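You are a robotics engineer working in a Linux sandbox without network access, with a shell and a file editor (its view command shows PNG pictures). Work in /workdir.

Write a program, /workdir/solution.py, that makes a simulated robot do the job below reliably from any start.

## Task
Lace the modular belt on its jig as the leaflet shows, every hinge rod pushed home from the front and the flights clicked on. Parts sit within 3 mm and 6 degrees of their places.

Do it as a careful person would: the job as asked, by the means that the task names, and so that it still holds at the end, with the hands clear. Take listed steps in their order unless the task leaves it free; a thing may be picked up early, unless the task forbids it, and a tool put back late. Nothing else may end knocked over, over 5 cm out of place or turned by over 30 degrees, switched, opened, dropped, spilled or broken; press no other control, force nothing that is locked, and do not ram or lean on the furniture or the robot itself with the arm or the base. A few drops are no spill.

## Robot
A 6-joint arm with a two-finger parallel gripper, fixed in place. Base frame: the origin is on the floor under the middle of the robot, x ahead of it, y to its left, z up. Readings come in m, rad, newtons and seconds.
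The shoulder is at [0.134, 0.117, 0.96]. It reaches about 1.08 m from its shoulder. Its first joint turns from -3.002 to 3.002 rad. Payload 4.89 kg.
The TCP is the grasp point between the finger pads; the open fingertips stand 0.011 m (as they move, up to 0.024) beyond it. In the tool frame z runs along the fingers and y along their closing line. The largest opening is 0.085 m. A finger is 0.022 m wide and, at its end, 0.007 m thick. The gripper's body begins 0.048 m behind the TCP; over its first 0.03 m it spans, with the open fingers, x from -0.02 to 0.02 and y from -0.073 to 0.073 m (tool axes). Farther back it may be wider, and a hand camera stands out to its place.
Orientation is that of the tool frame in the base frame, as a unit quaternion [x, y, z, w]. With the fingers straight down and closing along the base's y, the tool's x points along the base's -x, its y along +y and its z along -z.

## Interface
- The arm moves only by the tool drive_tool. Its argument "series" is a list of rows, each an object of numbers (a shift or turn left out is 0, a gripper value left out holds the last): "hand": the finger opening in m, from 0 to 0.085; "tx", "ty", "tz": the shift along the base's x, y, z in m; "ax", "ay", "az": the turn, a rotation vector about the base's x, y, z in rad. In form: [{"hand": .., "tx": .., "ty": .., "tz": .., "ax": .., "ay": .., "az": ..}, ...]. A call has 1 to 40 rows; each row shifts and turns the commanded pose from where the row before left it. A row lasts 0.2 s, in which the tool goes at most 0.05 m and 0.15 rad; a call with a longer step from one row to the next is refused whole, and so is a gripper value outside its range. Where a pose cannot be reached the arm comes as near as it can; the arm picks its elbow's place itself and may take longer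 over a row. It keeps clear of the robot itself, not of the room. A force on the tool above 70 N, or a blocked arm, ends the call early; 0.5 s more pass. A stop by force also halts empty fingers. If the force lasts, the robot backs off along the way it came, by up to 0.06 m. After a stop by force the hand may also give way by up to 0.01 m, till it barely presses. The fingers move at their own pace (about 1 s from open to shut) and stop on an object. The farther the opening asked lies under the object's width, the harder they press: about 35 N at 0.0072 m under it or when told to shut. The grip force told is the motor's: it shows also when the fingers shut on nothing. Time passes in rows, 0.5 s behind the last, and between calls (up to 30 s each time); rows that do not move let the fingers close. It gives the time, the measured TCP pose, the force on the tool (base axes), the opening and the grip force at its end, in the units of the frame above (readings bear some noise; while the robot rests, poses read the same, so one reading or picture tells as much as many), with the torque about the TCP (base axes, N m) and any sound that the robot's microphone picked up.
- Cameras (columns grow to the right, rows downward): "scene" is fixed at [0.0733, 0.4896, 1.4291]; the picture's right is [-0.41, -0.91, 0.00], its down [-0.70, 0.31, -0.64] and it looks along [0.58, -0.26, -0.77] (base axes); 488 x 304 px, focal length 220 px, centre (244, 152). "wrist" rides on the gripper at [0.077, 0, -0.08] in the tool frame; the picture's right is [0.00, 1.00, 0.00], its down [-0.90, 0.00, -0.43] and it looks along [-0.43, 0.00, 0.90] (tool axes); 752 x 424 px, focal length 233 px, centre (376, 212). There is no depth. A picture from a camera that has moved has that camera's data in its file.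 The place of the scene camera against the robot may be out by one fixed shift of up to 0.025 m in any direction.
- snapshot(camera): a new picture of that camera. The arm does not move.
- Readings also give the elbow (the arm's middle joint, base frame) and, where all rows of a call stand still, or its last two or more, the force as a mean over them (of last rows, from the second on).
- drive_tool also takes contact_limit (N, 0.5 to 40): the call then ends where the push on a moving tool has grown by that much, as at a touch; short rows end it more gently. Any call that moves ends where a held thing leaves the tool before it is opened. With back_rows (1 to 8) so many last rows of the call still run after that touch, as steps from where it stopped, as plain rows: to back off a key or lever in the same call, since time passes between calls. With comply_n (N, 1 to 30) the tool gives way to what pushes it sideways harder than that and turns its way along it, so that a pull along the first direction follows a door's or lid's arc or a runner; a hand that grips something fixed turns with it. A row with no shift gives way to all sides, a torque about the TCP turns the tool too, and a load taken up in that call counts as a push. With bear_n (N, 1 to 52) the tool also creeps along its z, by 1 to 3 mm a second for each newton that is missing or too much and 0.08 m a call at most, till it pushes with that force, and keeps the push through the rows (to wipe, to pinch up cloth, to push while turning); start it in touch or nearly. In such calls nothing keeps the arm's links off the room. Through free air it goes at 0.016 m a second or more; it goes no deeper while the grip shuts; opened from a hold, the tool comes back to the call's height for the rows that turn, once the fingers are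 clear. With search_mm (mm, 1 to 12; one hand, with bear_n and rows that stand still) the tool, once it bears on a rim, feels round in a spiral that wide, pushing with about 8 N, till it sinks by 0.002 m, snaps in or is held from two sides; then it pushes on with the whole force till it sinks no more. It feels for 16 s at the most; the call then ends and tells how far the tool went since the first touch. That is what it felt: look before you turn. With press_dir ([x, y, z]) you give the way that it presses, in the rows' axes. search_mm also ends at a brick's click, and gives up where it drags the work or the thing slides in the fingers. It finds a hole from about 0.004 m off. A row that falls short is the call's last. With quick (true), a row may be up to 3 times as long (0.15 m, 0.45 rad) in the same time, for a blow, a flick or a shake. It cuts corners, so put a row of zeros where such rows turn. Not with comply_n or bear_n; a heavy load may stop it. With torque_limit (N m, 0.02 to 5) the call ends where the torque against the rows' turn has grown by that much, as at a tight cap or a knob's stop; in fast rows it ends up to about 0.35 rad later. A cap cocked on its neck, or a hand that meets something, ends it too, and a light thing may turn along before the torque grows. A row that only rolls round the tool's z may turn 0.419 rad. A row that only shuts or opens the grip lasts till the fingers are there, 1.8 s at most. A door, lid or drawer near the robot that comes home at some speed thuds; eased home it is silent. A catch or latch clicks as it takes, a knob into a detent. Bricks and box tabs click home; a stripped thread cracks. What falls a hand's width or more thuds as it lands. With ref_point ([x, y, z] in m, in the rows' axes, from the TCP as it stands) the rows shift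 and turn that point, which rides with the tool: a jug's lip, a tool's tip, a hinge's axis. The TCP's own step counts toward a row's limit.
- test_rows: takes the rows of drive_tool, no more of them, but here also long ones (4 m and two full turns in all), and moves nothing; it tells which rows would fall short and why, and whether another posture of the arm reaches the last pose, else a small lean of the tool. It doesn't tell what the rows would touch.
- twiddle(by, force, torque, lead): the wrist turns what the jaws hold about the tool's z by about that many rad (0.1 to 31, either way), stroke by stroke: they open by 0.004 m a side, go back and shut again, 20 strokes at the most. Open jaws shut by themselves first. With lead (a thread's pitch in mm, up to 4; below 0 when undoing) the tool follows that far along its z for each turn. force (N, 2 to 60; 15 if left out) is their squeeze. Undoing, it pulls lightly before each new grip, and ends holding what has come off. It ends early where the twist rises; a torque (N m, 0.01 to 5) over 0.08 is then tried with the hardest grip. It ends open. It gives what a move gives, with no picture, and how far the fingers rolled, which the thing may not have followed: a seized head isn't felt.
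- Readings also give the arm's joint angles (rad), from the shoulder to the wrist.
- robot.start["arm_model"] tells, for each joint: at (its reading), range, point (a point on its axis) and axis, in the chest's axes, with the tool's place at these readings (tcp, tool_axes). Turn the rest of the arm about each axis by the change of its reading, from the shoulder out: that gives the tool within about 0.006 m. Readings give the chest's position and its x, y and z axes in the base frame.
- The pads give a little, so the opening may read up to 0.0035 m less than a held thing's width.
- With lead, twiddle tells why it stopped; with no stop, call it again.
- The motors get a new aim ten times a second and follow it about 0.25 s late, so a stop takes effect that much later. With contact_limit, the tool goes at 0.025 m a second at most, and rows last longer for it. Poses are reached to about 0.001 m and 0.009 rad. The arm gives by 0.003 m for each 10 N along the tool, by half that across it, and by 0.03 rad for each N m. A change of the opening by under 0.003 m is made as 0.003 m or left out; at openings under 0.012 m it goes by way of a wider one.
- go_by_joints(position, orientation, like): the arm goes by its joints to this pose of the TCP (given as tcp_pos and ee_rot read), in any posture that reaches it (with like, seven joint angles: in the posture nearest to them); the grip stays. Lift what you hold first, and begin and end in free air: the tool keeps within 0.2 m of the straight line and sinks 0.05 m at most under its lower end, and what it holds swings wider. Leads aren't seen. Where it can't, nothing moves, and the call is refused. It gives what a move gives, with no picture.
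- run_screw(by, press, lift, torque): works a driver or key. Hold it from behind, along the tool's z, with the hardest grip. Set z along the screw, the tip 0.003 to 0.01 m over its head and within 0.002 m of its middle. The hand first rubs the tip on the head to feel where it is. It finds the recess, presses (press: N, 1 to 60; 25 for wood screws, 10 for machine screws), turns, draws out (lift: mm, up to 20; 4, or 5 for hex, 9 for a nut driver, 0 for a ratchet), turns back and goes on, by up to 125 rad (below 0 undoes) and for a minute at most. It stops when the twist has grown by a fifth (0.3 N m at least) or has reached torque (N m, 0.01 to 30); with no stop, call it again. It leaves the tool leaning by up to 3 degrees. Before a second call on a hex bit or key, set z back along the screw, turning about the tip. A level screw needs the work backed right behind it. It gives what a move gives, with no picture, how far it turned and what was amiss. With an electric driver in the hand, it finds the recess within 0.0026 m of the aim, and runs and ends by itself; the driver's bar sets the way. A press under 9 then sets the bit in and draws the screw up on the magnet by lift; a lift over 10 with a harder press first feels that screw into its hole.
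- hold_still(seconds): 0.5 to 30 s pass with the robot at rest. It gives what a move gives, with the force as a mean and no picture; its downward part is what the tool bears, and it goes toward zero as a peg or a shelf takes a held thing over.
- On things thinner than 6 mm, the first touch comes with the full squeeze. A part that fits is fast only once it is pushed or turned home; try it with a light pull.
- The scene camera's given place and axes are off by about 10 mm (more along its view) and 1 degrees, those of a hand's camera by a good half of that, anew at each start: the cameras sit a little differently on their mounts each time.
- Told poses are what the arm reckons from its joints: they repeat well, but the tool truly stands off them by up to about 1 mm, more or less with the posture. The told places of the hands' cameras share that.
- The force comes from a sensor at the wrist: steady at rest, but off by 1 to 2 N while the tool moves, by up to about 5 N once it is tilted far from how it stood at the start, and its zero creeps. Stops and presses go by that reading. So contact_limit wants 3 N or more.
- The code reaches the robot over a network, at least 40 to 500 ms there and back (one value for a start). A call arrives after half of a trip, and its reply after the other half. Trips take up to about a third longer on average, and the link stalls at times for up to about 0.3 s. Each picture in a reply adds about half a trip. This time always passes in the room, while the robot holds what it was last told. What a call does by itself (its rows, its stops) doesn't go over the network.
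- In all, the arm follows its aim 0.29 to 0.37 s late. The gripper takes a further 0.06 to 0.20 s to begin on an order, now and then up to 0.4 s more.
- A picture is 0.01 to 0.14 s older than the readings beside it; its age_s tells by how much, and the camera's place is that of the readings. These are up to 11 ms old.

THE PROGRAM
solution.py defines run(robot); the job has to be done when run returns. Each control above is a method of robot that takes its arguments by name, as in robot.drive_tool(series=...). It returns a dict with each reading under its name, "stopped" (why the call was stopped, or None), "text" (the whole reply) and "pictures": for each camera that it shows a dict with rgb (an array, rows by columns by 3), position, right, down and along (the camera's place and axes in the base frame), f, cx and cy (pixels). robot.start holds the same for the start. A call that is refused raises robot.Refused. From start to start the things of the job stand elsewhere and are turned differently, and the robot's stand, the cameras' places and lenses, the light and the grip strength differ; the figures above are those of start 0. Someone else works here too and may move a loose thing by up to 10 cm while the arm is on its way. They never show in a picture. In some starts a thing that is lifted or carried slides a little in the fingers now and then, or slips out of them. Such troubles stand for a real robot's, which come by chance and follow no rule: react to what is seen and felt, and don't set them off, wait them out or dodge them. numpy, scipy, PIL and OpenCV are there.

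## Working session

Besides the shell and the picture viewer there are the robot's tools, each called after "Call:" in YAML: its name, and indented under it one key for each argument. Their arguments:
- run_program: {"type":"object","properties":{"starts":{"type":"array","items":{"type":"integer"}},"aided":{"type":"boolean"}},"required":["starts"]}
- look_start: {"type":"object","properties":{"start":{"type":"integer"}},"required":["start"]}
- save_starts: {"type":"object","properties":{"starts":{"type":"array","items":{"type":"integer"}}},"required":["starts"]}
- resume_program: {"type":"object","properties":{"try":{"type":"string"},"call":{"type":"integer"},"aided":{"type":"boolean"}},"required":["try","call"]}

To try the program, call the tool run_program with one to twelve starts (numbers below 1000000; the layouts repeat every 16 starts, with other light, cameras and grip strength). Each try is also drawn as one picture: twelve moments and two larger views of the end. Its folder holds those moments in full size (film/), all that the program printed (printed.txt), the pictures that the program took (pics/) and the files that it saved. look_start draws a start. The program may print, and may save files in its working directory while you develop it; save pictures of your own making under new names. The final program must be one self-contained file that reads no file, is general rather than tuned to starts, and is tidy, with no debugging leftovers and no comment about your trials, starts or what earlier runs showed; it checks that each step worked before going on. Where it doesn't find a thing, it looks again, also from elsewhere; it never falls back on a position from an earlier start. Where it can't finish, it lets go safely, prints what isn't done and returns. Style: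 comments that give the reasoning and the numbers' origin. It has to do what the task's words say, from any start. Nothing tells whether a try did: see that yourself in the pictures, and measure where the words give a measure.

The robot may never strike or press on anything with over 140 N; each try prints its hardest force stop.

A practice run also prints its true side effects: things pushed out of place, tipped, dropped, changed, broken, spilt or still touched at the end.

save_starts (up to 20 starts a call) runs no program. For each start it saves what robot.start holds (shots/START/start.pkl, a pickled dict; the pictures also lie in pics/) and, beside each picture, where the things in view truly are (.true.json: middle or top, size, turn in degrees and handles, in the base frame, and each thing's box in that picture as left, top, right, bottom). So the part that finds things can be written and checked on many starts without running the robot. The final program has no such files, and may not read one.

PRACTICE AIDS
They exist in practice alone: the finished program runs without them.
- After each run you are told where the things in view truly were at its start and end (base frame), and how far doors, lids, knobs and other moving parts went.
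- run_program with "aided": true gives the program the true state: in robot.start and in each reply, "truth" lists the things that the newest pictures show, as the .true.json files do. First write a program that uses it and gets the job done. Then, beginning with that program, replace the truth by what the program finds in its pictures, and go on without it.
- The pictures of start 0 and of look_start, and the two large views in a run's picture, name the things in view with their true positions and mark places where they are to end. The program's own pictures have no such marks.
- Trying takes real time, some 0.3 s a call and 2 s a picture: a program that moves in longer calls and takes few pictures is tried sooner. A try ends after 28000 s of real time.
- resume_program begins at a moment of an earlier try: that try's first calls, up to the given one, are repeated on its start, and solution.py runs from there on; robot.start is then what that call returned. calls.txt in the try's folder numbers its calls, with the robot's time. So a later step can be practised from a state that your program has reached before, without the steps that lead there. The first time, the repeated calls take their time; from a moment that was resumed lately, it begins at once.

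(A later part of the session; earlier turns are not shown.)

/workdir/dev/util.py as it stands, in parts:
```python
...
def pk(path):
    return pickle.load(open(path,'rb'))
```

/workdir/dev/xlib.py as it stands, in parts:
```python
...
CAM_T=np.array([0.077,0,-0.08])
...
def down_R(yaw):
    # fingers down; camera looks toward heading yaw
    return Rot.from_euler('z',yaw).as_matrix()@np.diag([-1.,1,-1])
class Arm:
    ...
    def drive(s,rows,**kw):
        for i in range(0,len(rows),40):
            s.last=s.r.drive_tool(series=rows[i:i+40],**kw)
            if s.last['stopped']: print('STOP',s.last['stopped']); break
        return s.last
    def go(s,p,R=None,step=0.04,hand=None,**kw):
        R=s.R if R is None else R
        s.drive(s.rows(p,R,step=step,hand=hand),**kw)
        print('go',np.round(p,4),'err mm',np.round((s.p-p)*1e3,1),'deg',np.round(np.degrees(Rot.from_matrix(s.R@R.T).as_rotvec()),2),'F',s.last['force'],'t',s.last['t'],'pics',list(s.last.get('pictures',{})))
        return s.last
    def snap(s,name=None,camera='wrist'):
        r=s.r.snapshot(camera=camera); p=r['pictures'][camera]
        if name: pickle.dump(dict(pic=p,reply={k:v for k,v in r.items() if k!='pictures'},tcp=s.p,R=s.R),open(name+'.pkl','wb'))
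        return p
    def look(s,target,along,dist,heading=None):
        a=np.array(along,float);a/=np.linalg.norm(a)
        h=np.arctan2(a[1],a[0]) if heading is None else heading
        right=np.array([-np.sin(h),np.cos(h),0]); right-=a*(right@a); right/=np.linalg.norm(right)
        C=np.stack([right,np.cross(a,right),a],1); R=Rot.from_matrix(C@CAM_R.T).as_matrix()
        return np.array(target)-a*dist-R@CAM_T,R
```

View /tmp/j.png

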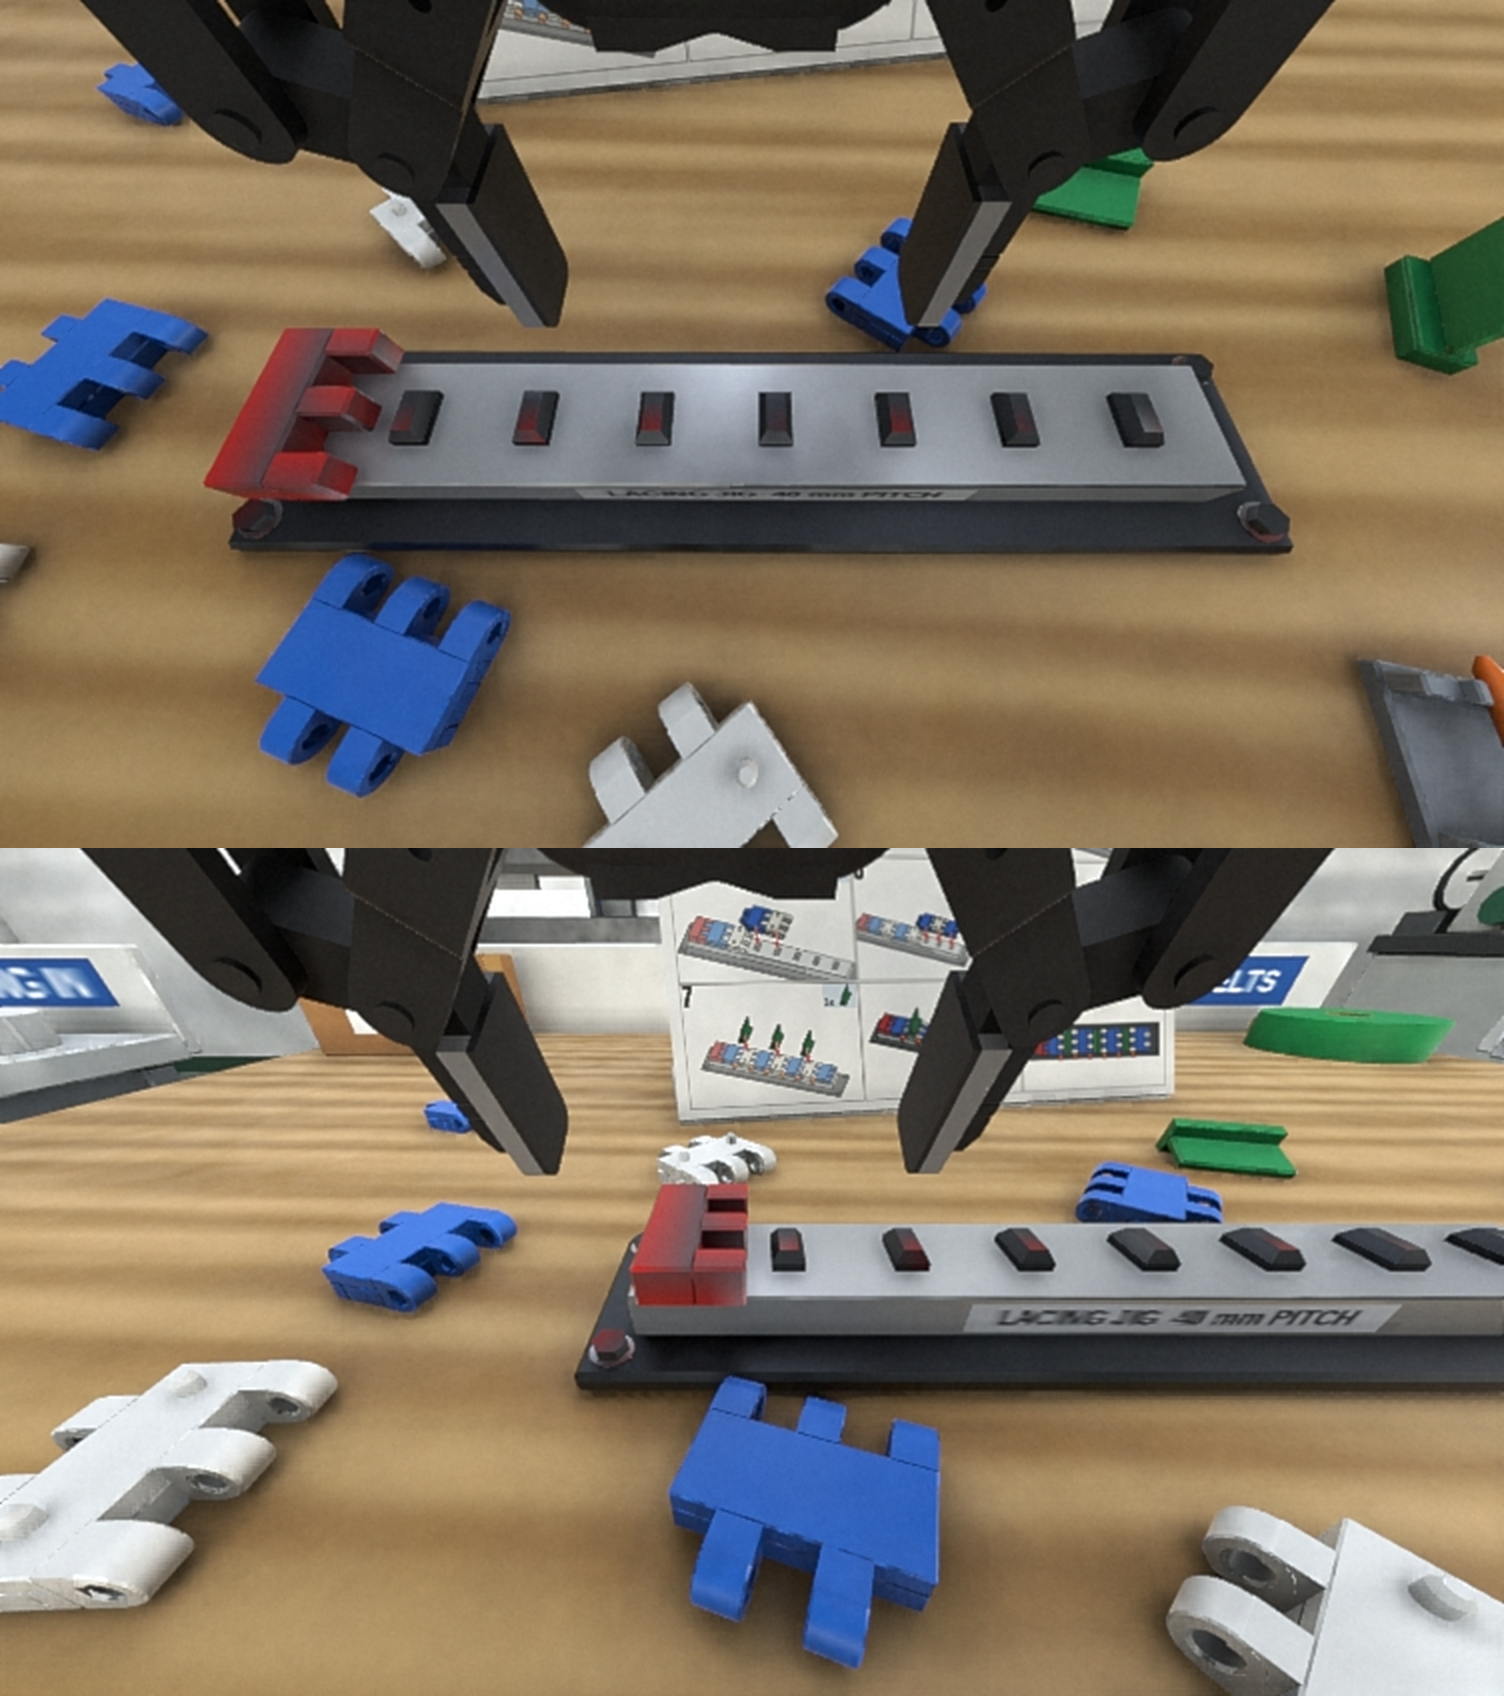

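```bash
cd /workdir
cat dev/xlib.py > solution.py; cat >> solution.py <<'EOF'
def dirv(h,el):
    h,el=np.radians(h),np.radians(el)
    return np.array([np.cos(h)*np.cos(el),np.sin(h)*np.cos(el),-np.sin(el)])
def run(robot):
    A=Arm(robot)
    def view(name,target,h,el,d,lift=True):
        p,R=A.look(target,dirv(h,el),d,np.radians(h))
        if lift:
            A.go([A.p[0],A.p[1],0.92]); A.go([p[0],p[1],0.92],R)
        A.go(p,R); A.snap(name)
    def low(name,target,h,tilt,back,camz):
        # camera at given height, 'back' behind the target
        R=Rot.from_euler('z',np.radians(h)).as_matrix()@Rot.from_euler('y',-np.radians(tilt)).as_matrix()@np.diag([-1.,1,-1])
        c=np.array(target)-dirv(h,0)*back; c[2]=camz
        p=c-R@CAM_T
        A.go([A.p[0],A.p[1],0.92]); A.go([p[0],p[1],0.92],R); A.go(p+[0,0,0.02],R); A.go(p,R,contact_limit=6); A.snap(name)
    A.go([0.5,0.3,1.0],down_R(np.radians(45)))
    j0=np.array([0.414,0.536,0.76]); j6=np.array([0.591,0.362,0.76])
    k=0
    for h in (45,135,-45):
        for f in (0.1,0.5,0.9):
            view(f'jig_{k}',j0+(j6-j0)*f,h,64.5,0.14,lift=(f==0.1)); k+=1
    view('jig_9',(j0+j6)/2,-110,64.5,0.2); view('jig_10',(j0+j6)/2,-45,85,0.2); view('jig_11',(j0+j6)/2,45,90,0.3); view('jig_12',(j0+j6)/2,135,85,0.2)
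    low('jig_13',j0,45,50,0.09,0.80); low('jig_14',j6,45,50,0.09,0.80)
    m=[0.425,0.845,0.747]
    view('mod_0',m,22,90,0.125); view('mod_1',m,112,64.5,0.125); view('mod_2',m,-68,64.5,0.125)
    low('mod_3',m,22,55,0.075,0.785); low('mod_4',m,112,55,0.075,0.785)
    m=[0.263,0.589,0.747]
    view('stud_0',m,47,90,0.13); view('stud_1',m,137,64.5,0.125); low('stud_2',m,47,55,0.075,0.785);low('stud_3',m,137,55,0.075,0.785)
    m=[0.60,0.186,0.759]
    view('rod_0',m,34,90,0.125); view('rod_1',m,34,64.5,0.125); view('rod_2',m,-56,64.5,0.125); view('rod_3',m,124,64.5,0.125)
    low('rod_4',m,34,50,0.08,0.80); low('rod_5',[0.666,0.088,0.759],110,50,0.06,0.795)
    m=[0.784,0.144,0.758]
    view('fl_0',m,29,90,0.14); view('fl_1',m,-61,64.5,0.14); low('fl_2',m,29,50,0.08,0.81)
    m=[0.715,0.428,0.75]
    view('ly_0',m,28,90,0.14); view('ly_1',m,118,64.5,0.13); view('ly_2',m,-62,64.5,0.13); view('ly_3',m,-120,64.5,0.13)
    # fingers
    A.go([A.p[0],A.p[1],0.92]); A.go([0.28,0.78,0.92],down_R(np.radians(60)))
    for w in (0.085,0.07,0.056,0.04,0.02,0.011,0.0):
        A.go([0.28,0.78,0.785],down_R(np.radians(60)))
        A.drive([dict(hand=w)]+[{}]*2); A.snap(f'fing_{int(w*1000)}')
        A.drive([dict(tz=-0.002)]*20,contact_limit=3)
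        print('TOUCH',w,A.last['grip_width'],A.p,A.last['force'],A.last['stopped'])
        A.last=robot.hold_still(seconds=0.5); print('  rest',A.p,A.last['force'])
    print(A.last['text'])
    A.go(A.p+[0,0,0.1])
EOF
```

```text
(no output)
```

Call:
run_program:
  starts: [0]
  aided: true

```text
start 0: the program ran to its end; ended at 296 s after 184 calls; force stops 0; side effects: none; picture: runs/004_start0/film.png
truly, at the start (base frame, m): plain belt module middle [0.371, 0.47, 0.747], turned 27.0 degrees; studded belt module middle [0.486, 0.637, 0.75], turned -89.0 degrees; plain belt module middle [0.339, 0.652, 0.747], turned -61.0 degrees; studded belt module middle [0.263, 0.589, 0.75], turned -43.0 degrees; plain belt module middle [0.425, 0.845, 0.747], turned -68.0 degrees; studded belt module middle [0.415, 0.377, 0.75], turned -97.0 degrees; plain belt module middle [0.604, 0.446, 0.747], turned 97.0 degrees; hinge rod middle [0.571, 0.229, 0.759], turned -56.0 degrees; hinge rod middle [0.59, 0.2, 0.759], turned -56.0 degrees; hinge rod middle [0.609, 0.172, 0.759], turned -56.0 degrees; hinge rod middle [0.628, 0.144, 0.759], turned -56.0 degrees; hinge rod middle [0.647, 0.116, 0.759], turned -56.0 degrees; hinge rod middle [0.666, 0.088, 0.759], turned -56.0 degrees; belt flight middle [0.715, 0.428, 0.747], turned -152.0 degrees; belt flight middle [0.754, 0.282, 0.758], turned -70.0 degrees; belt flight middle [0.784, 0.144, 0.758], turned -61.0 degrees
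truly, at the end (base frame, m): plain belt module middle [0.371, 0.47, 0.747], turned 27.0 degrees; studded belt module middle [0.486, 0.637, 0.75], turned -89.0 degrees; plain belt module middle [0.339, 0.652, 0.747], turned -61.0 degrees; studded belt module middle [0.263, 0.589, 0.75], turned -43.0 degrees; plain belt module middle [0.425, 0.845, 0.747], turned -68.0 degrees; studded belt module middle [0.415, 0.377, 0.75], turned -97.0 degrees; belt flight middle [0.715, 0.428, 0.747], turned -152.0 degrees; belt flight middle [0.754, 0.282, 0.758], turned -70.0 degrees; belt flight middle [0.784, 0.144, 0.758], turned -61.0 degrees
.23  0.4  -0.25] F [0.6, 0.1, -0.7] t 264.2 pics []
STOP stopped in row 13: the force on the tool changed by as much as was asked; the commanded pose now lies on the row's line, as far along as the tool got
TOUCH 0.04 0.0403 [0.2801 0.78   0.7632] [0.7, 0.2, 0.3] stopped in row 13: the force on the tool changed by as much as was asked; the commanded pose now lies on the row's line, as far along as the tool got
  rest [0.2801 0.78   0.7632] [0.4, 0.2, -0.1]
go [0.28  0.78  0.785] err mm [-0.3 -0.2 -0.5] deg [ 0.02 -0.26  0.26] F [0.8, 0.4, -0.2] t 272.1 pics []
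STOP stopped in row 13: the force on the tool changed by as much as was asked; the commanded pose now lies on the row's line, as far along as the tool got
TOUCH 0.02 0.0204 [0.2797 0.78   0.7646] [0.4, 0.3, 0.6] stopped in row 13: the force on the tool changed by as much as was asked; the commanded pose now lies on the row's line, as far along as the tool got
  rest [0.2796 0.78   0.7646] [0.4, -0.1, -0.1]
go [0.28  0.78  0.785] err mm [-0.2 -0.3  0.1] deg [ 0.3   0.17 -0.25] F [0.9, 0.1, -0.3] t 279.9 pics []
STOP stopped in row 13: the force on the tool changed by as much as was asked; the commanded pose now lies on the row's line, as far along as the tool got
TOUCH 0.011 0.0113 [0.2796 0.7798 0.7648] [0.9, 0.2, 0.7] stopped in row 13: the force on the tool changed by as much as was asked; the commanded pose now lies on the row's line, as far along as the tool got
  rest [0.2796 0.7798 0.7648] [0.6, 0.0, 0.1]
go [0.28  0.78  0.785] err mm [ 0.9  0.4 -0.2] deg [ 0.02 -0.26  0.26] F [0.4, 0.3, -0.2] t 287.5 pics []
STOP stopped in row 13: the force on the tool changed by as much as was asked; the commanded pose now lies on the row's line, as far along as the tool got
TOUCH 0.0 0.0 [0.2802 0.7801 0.7644] [0.7, 0.2, 0.3] stopped in row 13: the force on the tool changed by as much as was asked; the commanded pose now lies on the row's line, as far along as the tool got
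  rest [0.2802 0.7801 0.7644] [0.4, 0.2, -0.2]
t: 294.1
tcp_pos: [0.2802, 0.7801, 0.7644]
ee_rot: [-0.502, 0.865, -0.001, 0.002]
force: [0.4, 0.2, -0.2]
mean force: [0.62, 0.15, -0.16]
ft_torque: [-0.04, 0.07, 0.01]
grip_width: 0.0
grasp_force: 25.2
joint angles: [1.131, 0.988, 0.0, 1.08, 2.072, 1.574, 0.08]
elbow: [0.205, 0.324, 1.1939]
chest position: [-0.0001, -0.0001, 0.9599]
chest axes: [[1.0, 0.0, 0.0], [0.0, 1.0, 0.0], [0.0, 0.0, 1.0]]
go [0.2802 0.7801 0.8644] err mm [0.2 0.2 0.5] deg [0. 0. 0.] F [0.3, 0.3, -0.9] t 295.6 pics []
```

```bash
cd /workdir/dev; grep -E "TOUCH|STOP" ../runs/004_start0/printed.txt | cut -c1-90; cat >> util.py <<'EOF'
def sheet(paths,out,cols=2,box=None,k=1.0,rot=True):
    ims=[]
    for p in paths:
        im=Image.fromarray(pk(p)['pic']['rgb']) if p.endswith('.pkl') else Image.open(p).convert('RGB')
        if box: im=im.crop(box)
        if rot: im=im.rotate(180)
        if k!=1: im=im.resize((int(im.width*k),int(im.height*k)),Image.LANCZOS)
        ims.append(im)
    W,H=ims[0].size; o=Image.new('RGB',(W*cols,H*((len(ims)+cols-1)//cols)))
    for i,im in enumerate(ims): o.paste(im,((i%cols)*W,(i//cols)*H))
    o.save(out)
EOF
python3 -c "
from util import *
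d='../runs/004_start0/'
sheet([d+n+'.pkl' for n in 'mod_0 mod_3 mod_4 stud_0 stud_2 stud_3'.split()],'/tmp/a.png',3,(251,40,501,290),2)
sheet([d+n+'.pkl' for n in 'rod_0 rod_2 rod_4 rod_5'.split()],'/tmp/b.png',2,(176,20,576,300),2)
sheet([d+n+'.pkl' for n in 'fl_0 fl_1 fl_2 ly_0 ly_1 ly_2'.split()],'/tmp/c.png',3,(251,60,501,310),2)
"
```

```text
STOP stopped in row 20: the force on the tool changed by as much as was asked; the command
TOUCH 0.085 0.0852 [0.2804 0.7803 0.7515] [0.9, 0.4, 1.0] stopped in row 20: the force on 
STOP stopped in row 16: the force on the tool changed by as much as was asked; the command
TOUCH 0.07 0.0703 [0.2801 0.7797 0.757 ] [0.6, 0.7, 0.7] stopped in row 16: the force on t
STOP stopped in row 15: the force on the tool changed by as much as was asked; the command
TOUCH 0.056 0.0564 [0.2801 0.78   0.7603] [1.0, 0.3, 0.6] stopped in row 15: the force on 
STOP stopped in row 13: the force on the tool changed by as much as was asked; the command
TOUCH 0.04 0.0403 [0.2801 0.78   0.7632] [0.7, 0.2, 0.3] stopped in row 13: the force on t
STOP stopped in row 13: the force on the tool changed by as much as was asked; the command
TOUCH 0.02 0.0204 [0.2797 0.78   0.7646] [0.4, 0.3, 0.6] stopped in row 13: the force on t
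STOP stopped in row 13: the force on the tool changed by as much as was asked; the command
TOUCH 0.011 0.0113 [0.2796 0.7798 0.7648] [0.9, 0.2, 0.7] stopped in row 13: the force on 
STOP stopped in row 13: the force on the tool changed by as much as was asked; the command
TOUCH 0.0 0.0 [0.2802 0.7801 0.7644] [0.7, 0.2, 0.3] stopped in row 13: the force on the t
```

View /tmp/a.png

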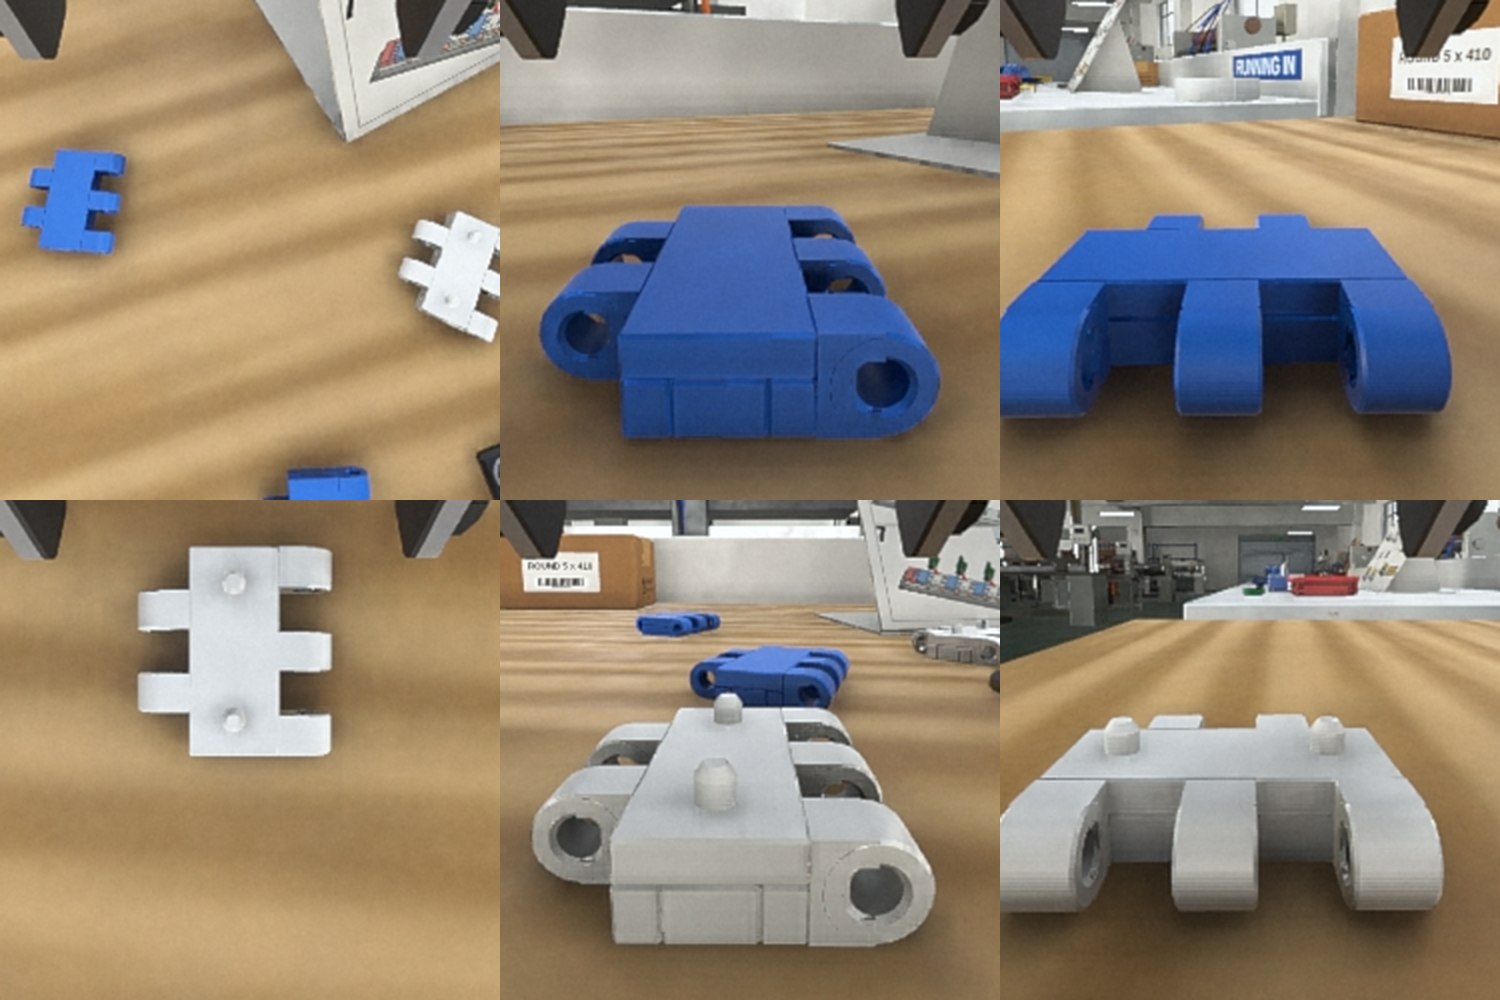

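View /tmp/b.png

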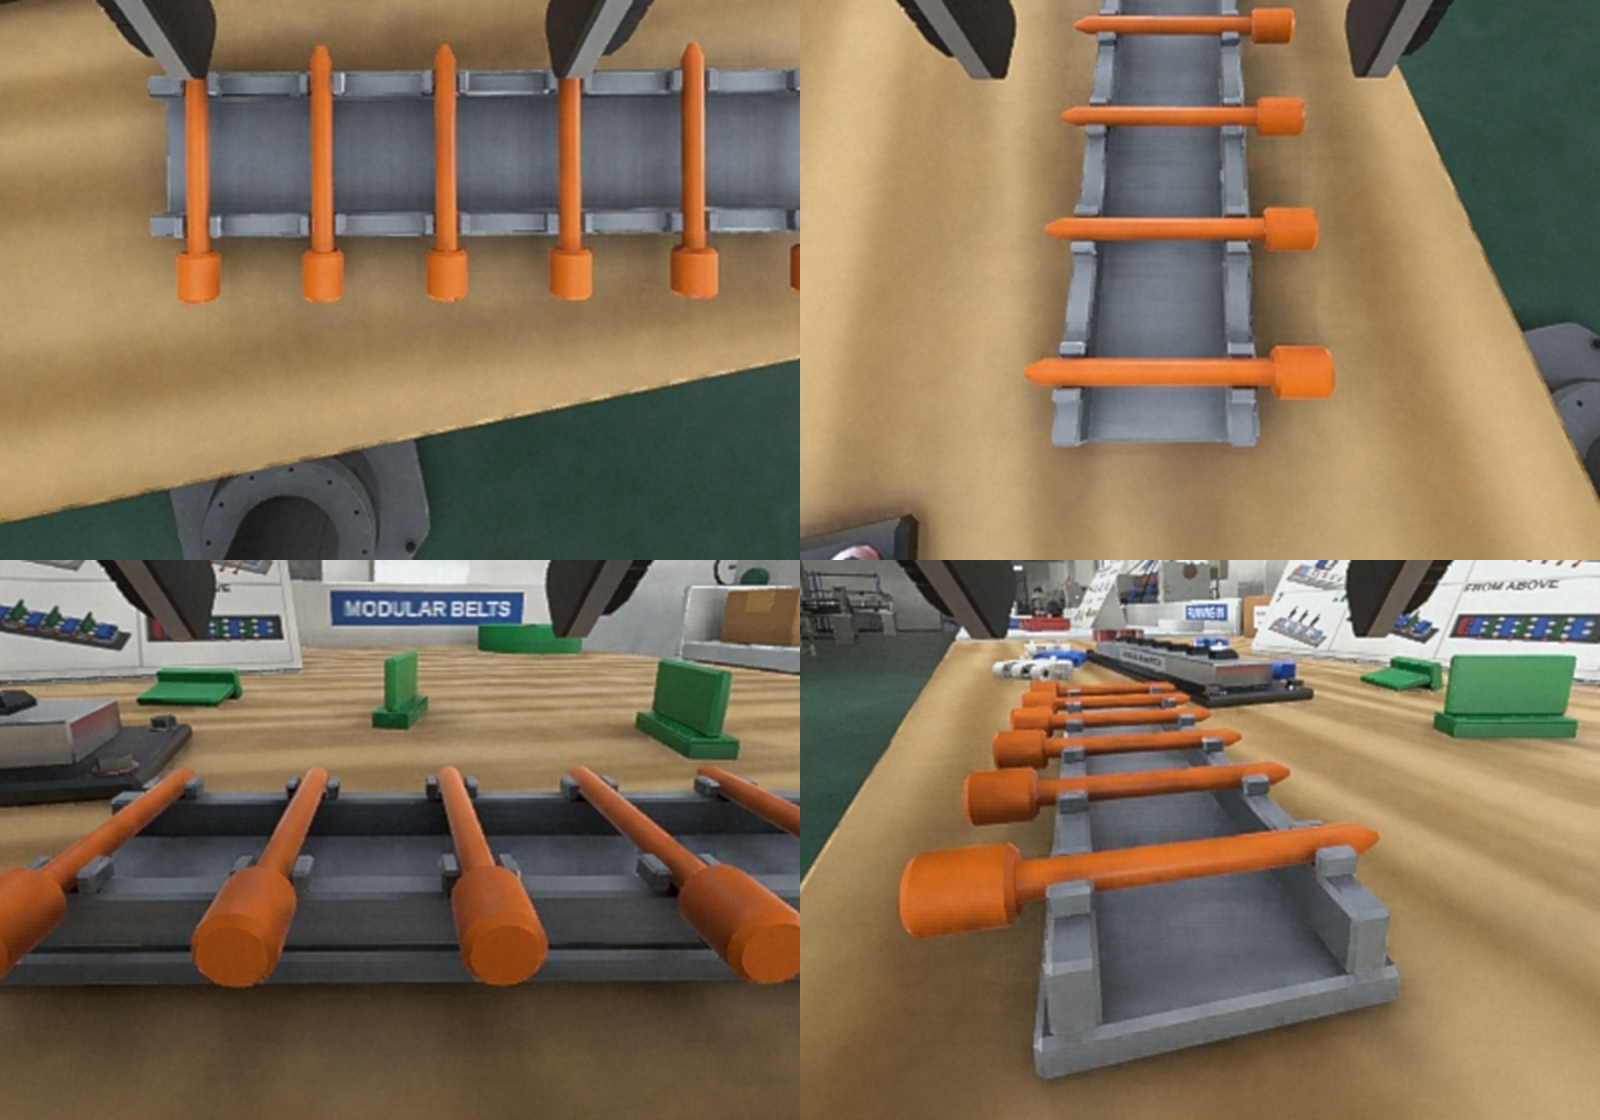

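View /tmp/c.png

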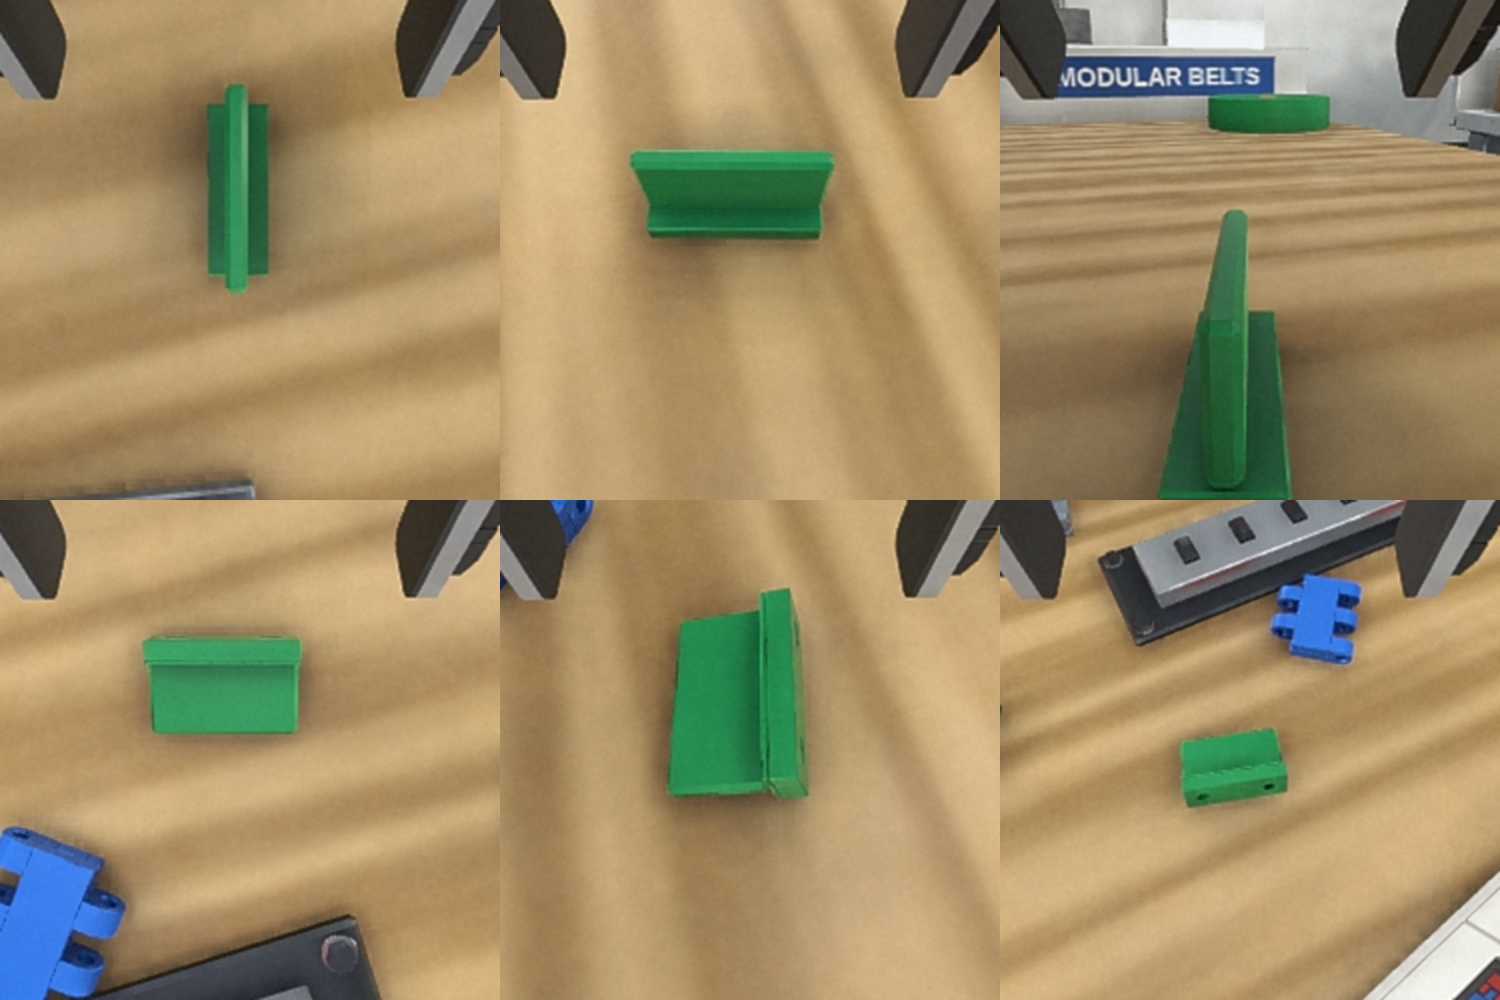

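```bash
cd /workdir
cat > dev/vis.py <<'EOF'
import numpy as np, cv2
from scipy.optimize import least_squares
from scipy.spatial.transform import Rotation as Rot
MM=1e-3
def pose(p=(0,0,0),r=(0,0,0)):
    T=np.eye(4); T[:3,:3]=Rot.from_rotvec(r).as_matrix(); T[:3,3]=p; return T
def inv(T):
    I=np.eye(4); I[:3,:3]=T[:3,:3].T; I[:3,3]=-T[:3,:3].T@T[:3,3]; return I
def apply(T,P): return np.asarray(P)@T[:3,:3].T+T[:3,3]
def box(x0,x1,y0,y1,z0,z1):
    return np.array([[x,y,z] for x in (x0,x1) for y in (y0,y1) for z in (z0,z1)])*MM
class View:
    def __init__(s,pic):
        s.rgb=np.asarray(pic['rgb'],np.float32); s.f=pic['f']; s.c=np.array([pic['cx'],pic['cy']])-0.5
        s.told=np.eye(4); s.told[:3,:3]=Rot.from_matrix(np.stack([pic['right'],pic['down'],pic['along']],1)).as_matrix(); s.told[:3,3]=pic['position']
        s.blocked=np.zeros(s.rgb.shape[:2],np.float32)
    def pix(s,Pc): return Pc[...,:2]/np.maximum(Pc[...,2:],1e-3)*s.f+s.c
def sample(img,P):
    P=np.asarray(P,np.float32); sh=P.shape[:-1]; P=P.reshape(-1,sh[-1],2)
    o=cv2.remap(img,P[...,0],P[...,1],cv2.INTER_CUBIC,borderMode=cv2.BORDER_REPLICATE)
    return o.reshape(sh+img.shape[2:])
def outline(view,Tc,pieces,step=2.0,hide=()):
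    hulls=[];off=0;out=[]
    for V in list(pieces)+list(hide):
        Pc=apply(Tc,V); uv=view.pix(Pc); k=cv2.convexHull(uv.astype(np.float32),returnPoints=False)[:,0]
        a=uv[k]; e=np.roll(a,-1,0)-a; L=np.linalg.norm(e,axis=1)+1e-9; n=np.stack([e[:,1],-e[:,0]],1)/L[:,None]
        hulls.append((k+off,a,e,L,n,Pc[k,2])); off+=len(V)
    for h,(k,a,e,L,n,z) in enumerate(hulls[:len(pieces)]):
        if z.min()<0.02: continue
        cum=np.r_[0,np.cumsum(L)]; s=np.arange(step/2,cum[-1],step); i=np.searchsorted(cum,s)-1; t=(s-cum[i])/L[i]; j=(i+1)%len(k)
        p=a[i]+e[i]*t[:,None]; keep=np.ones(len(p),bool)
        # skip sharp corners
        turn=(n*np.roll(n,1,0)).sum(1)<0.7
        for c in cum[:-1][turn]: keep&=np.abs((s-c+cum[-1]/2)%cum[-1]-cum[-1]/2)>1.2
        q=p+n[i]*1.5
        for g,(_,a2,_,_,n2,_) in enumerate(hulls):
            if g!=h: keep&=((q@n2.T-(a2*n2).sum(1)).max(1)>(0.5 if g<len(pieces) else 2.0))
        w=t*z[i]/(t*z[i]+(1-t)*z[j])
        out.append(np.c_[k[i],k[j],w,p,n[i]][keep])
    o=np.vstack(out) if out else np.zeros((0,7))
    H,W=view.rgb.shape[:2]
    o=o[(o[:,3]>4)&(o[:,3]<W-5)&(o[:,4]>4)&(o[:,4]<H-5)]
    if len(o): o=o[sample(view.blocked,o[None,:,3:5])[0]<0.5]
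    return o
def edges(view,obj,p,n,reach):
    s=np.arange(-reach-2.5,reach+2.51,0.5); tg=np.stack([-n[:,1],n[:,0]],1)
    P=p[:,None]+n[:,None]*s[None,:,None]
    I=sum(sample(view.rgb,P+tg[:,None]*k) for k in (-0.7,0,0.7))/3
    O=sample(obj,P)
    g=np.zeros(O.shape); g[:,1:-1]=np.linalg.norm(I[:,2:]-I[:,:-2],axis=2)
    gate=np.zeros(O.shape); gate[:,4:-4]=np.clip(O[:,:-8]-O[:,8:],0,1)
    peak=np.zeros(O.shape,bool); peak[:,1:-1]=(g[:,1:-1]>=g[:,2:])&(g[:,1:-1]>g[:,:-2])
    sc=g*gate*peak*np.exp(-0.5*(s/(reach+0.5))**2)
    k=sc.argmax(1).clip(1,len(s)-2); r=np.arange(len(p))
    a,b,c=g[r,k-1],g[r,k],g[r,k+1]
    d=s[k]+0.5*np.clip(0.5*(a-c)/np.minimum(a-2*b+c,-1e-6),-0.5,0.5)
    return d,(gate[r,k]>0.25)&(b>6)&peak[r,k]
EOF
cd dev; cat > m1.py <<'EOF'
from util import *; from vis import *
d='../runs/004_start0/'
def ortho(v,T,xr,yr,z,res):
    X,Y=np.meshgrid(np.arange(*xr,res),np.arange(yr[1],yr[0],-res))
    P=apply(inv(v.told)@T,np.stack([X,Y,np.full_like(X,z)],-1))
    return sample(v.rgb,v.pix(P))
T=pose([0.5015,0.4495,0.74],[0,0,np.radians(-44.5)])
ims=[ortho(View(pk(d+n+'.pkl')['pic']),T,(-0.2,0.2),(-0.05,0.05),0.02,0.00025) for n in ('jig_11','jig_1','jig_4')]
Image.fromarray(np.vstack(ims).clip(0,255).astype(np.uint8)).save('/tmp/a.png')
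EOF
python3 m1.py; python3 -c "
from util import *
d='../runs/004_start0/'
sheet([d+n+'.pkl' for n in 'jig_13 jig_14'.split()],'/tmp/b.png',1,(126,90,626,280),3)"
```

```text
(no output)
```

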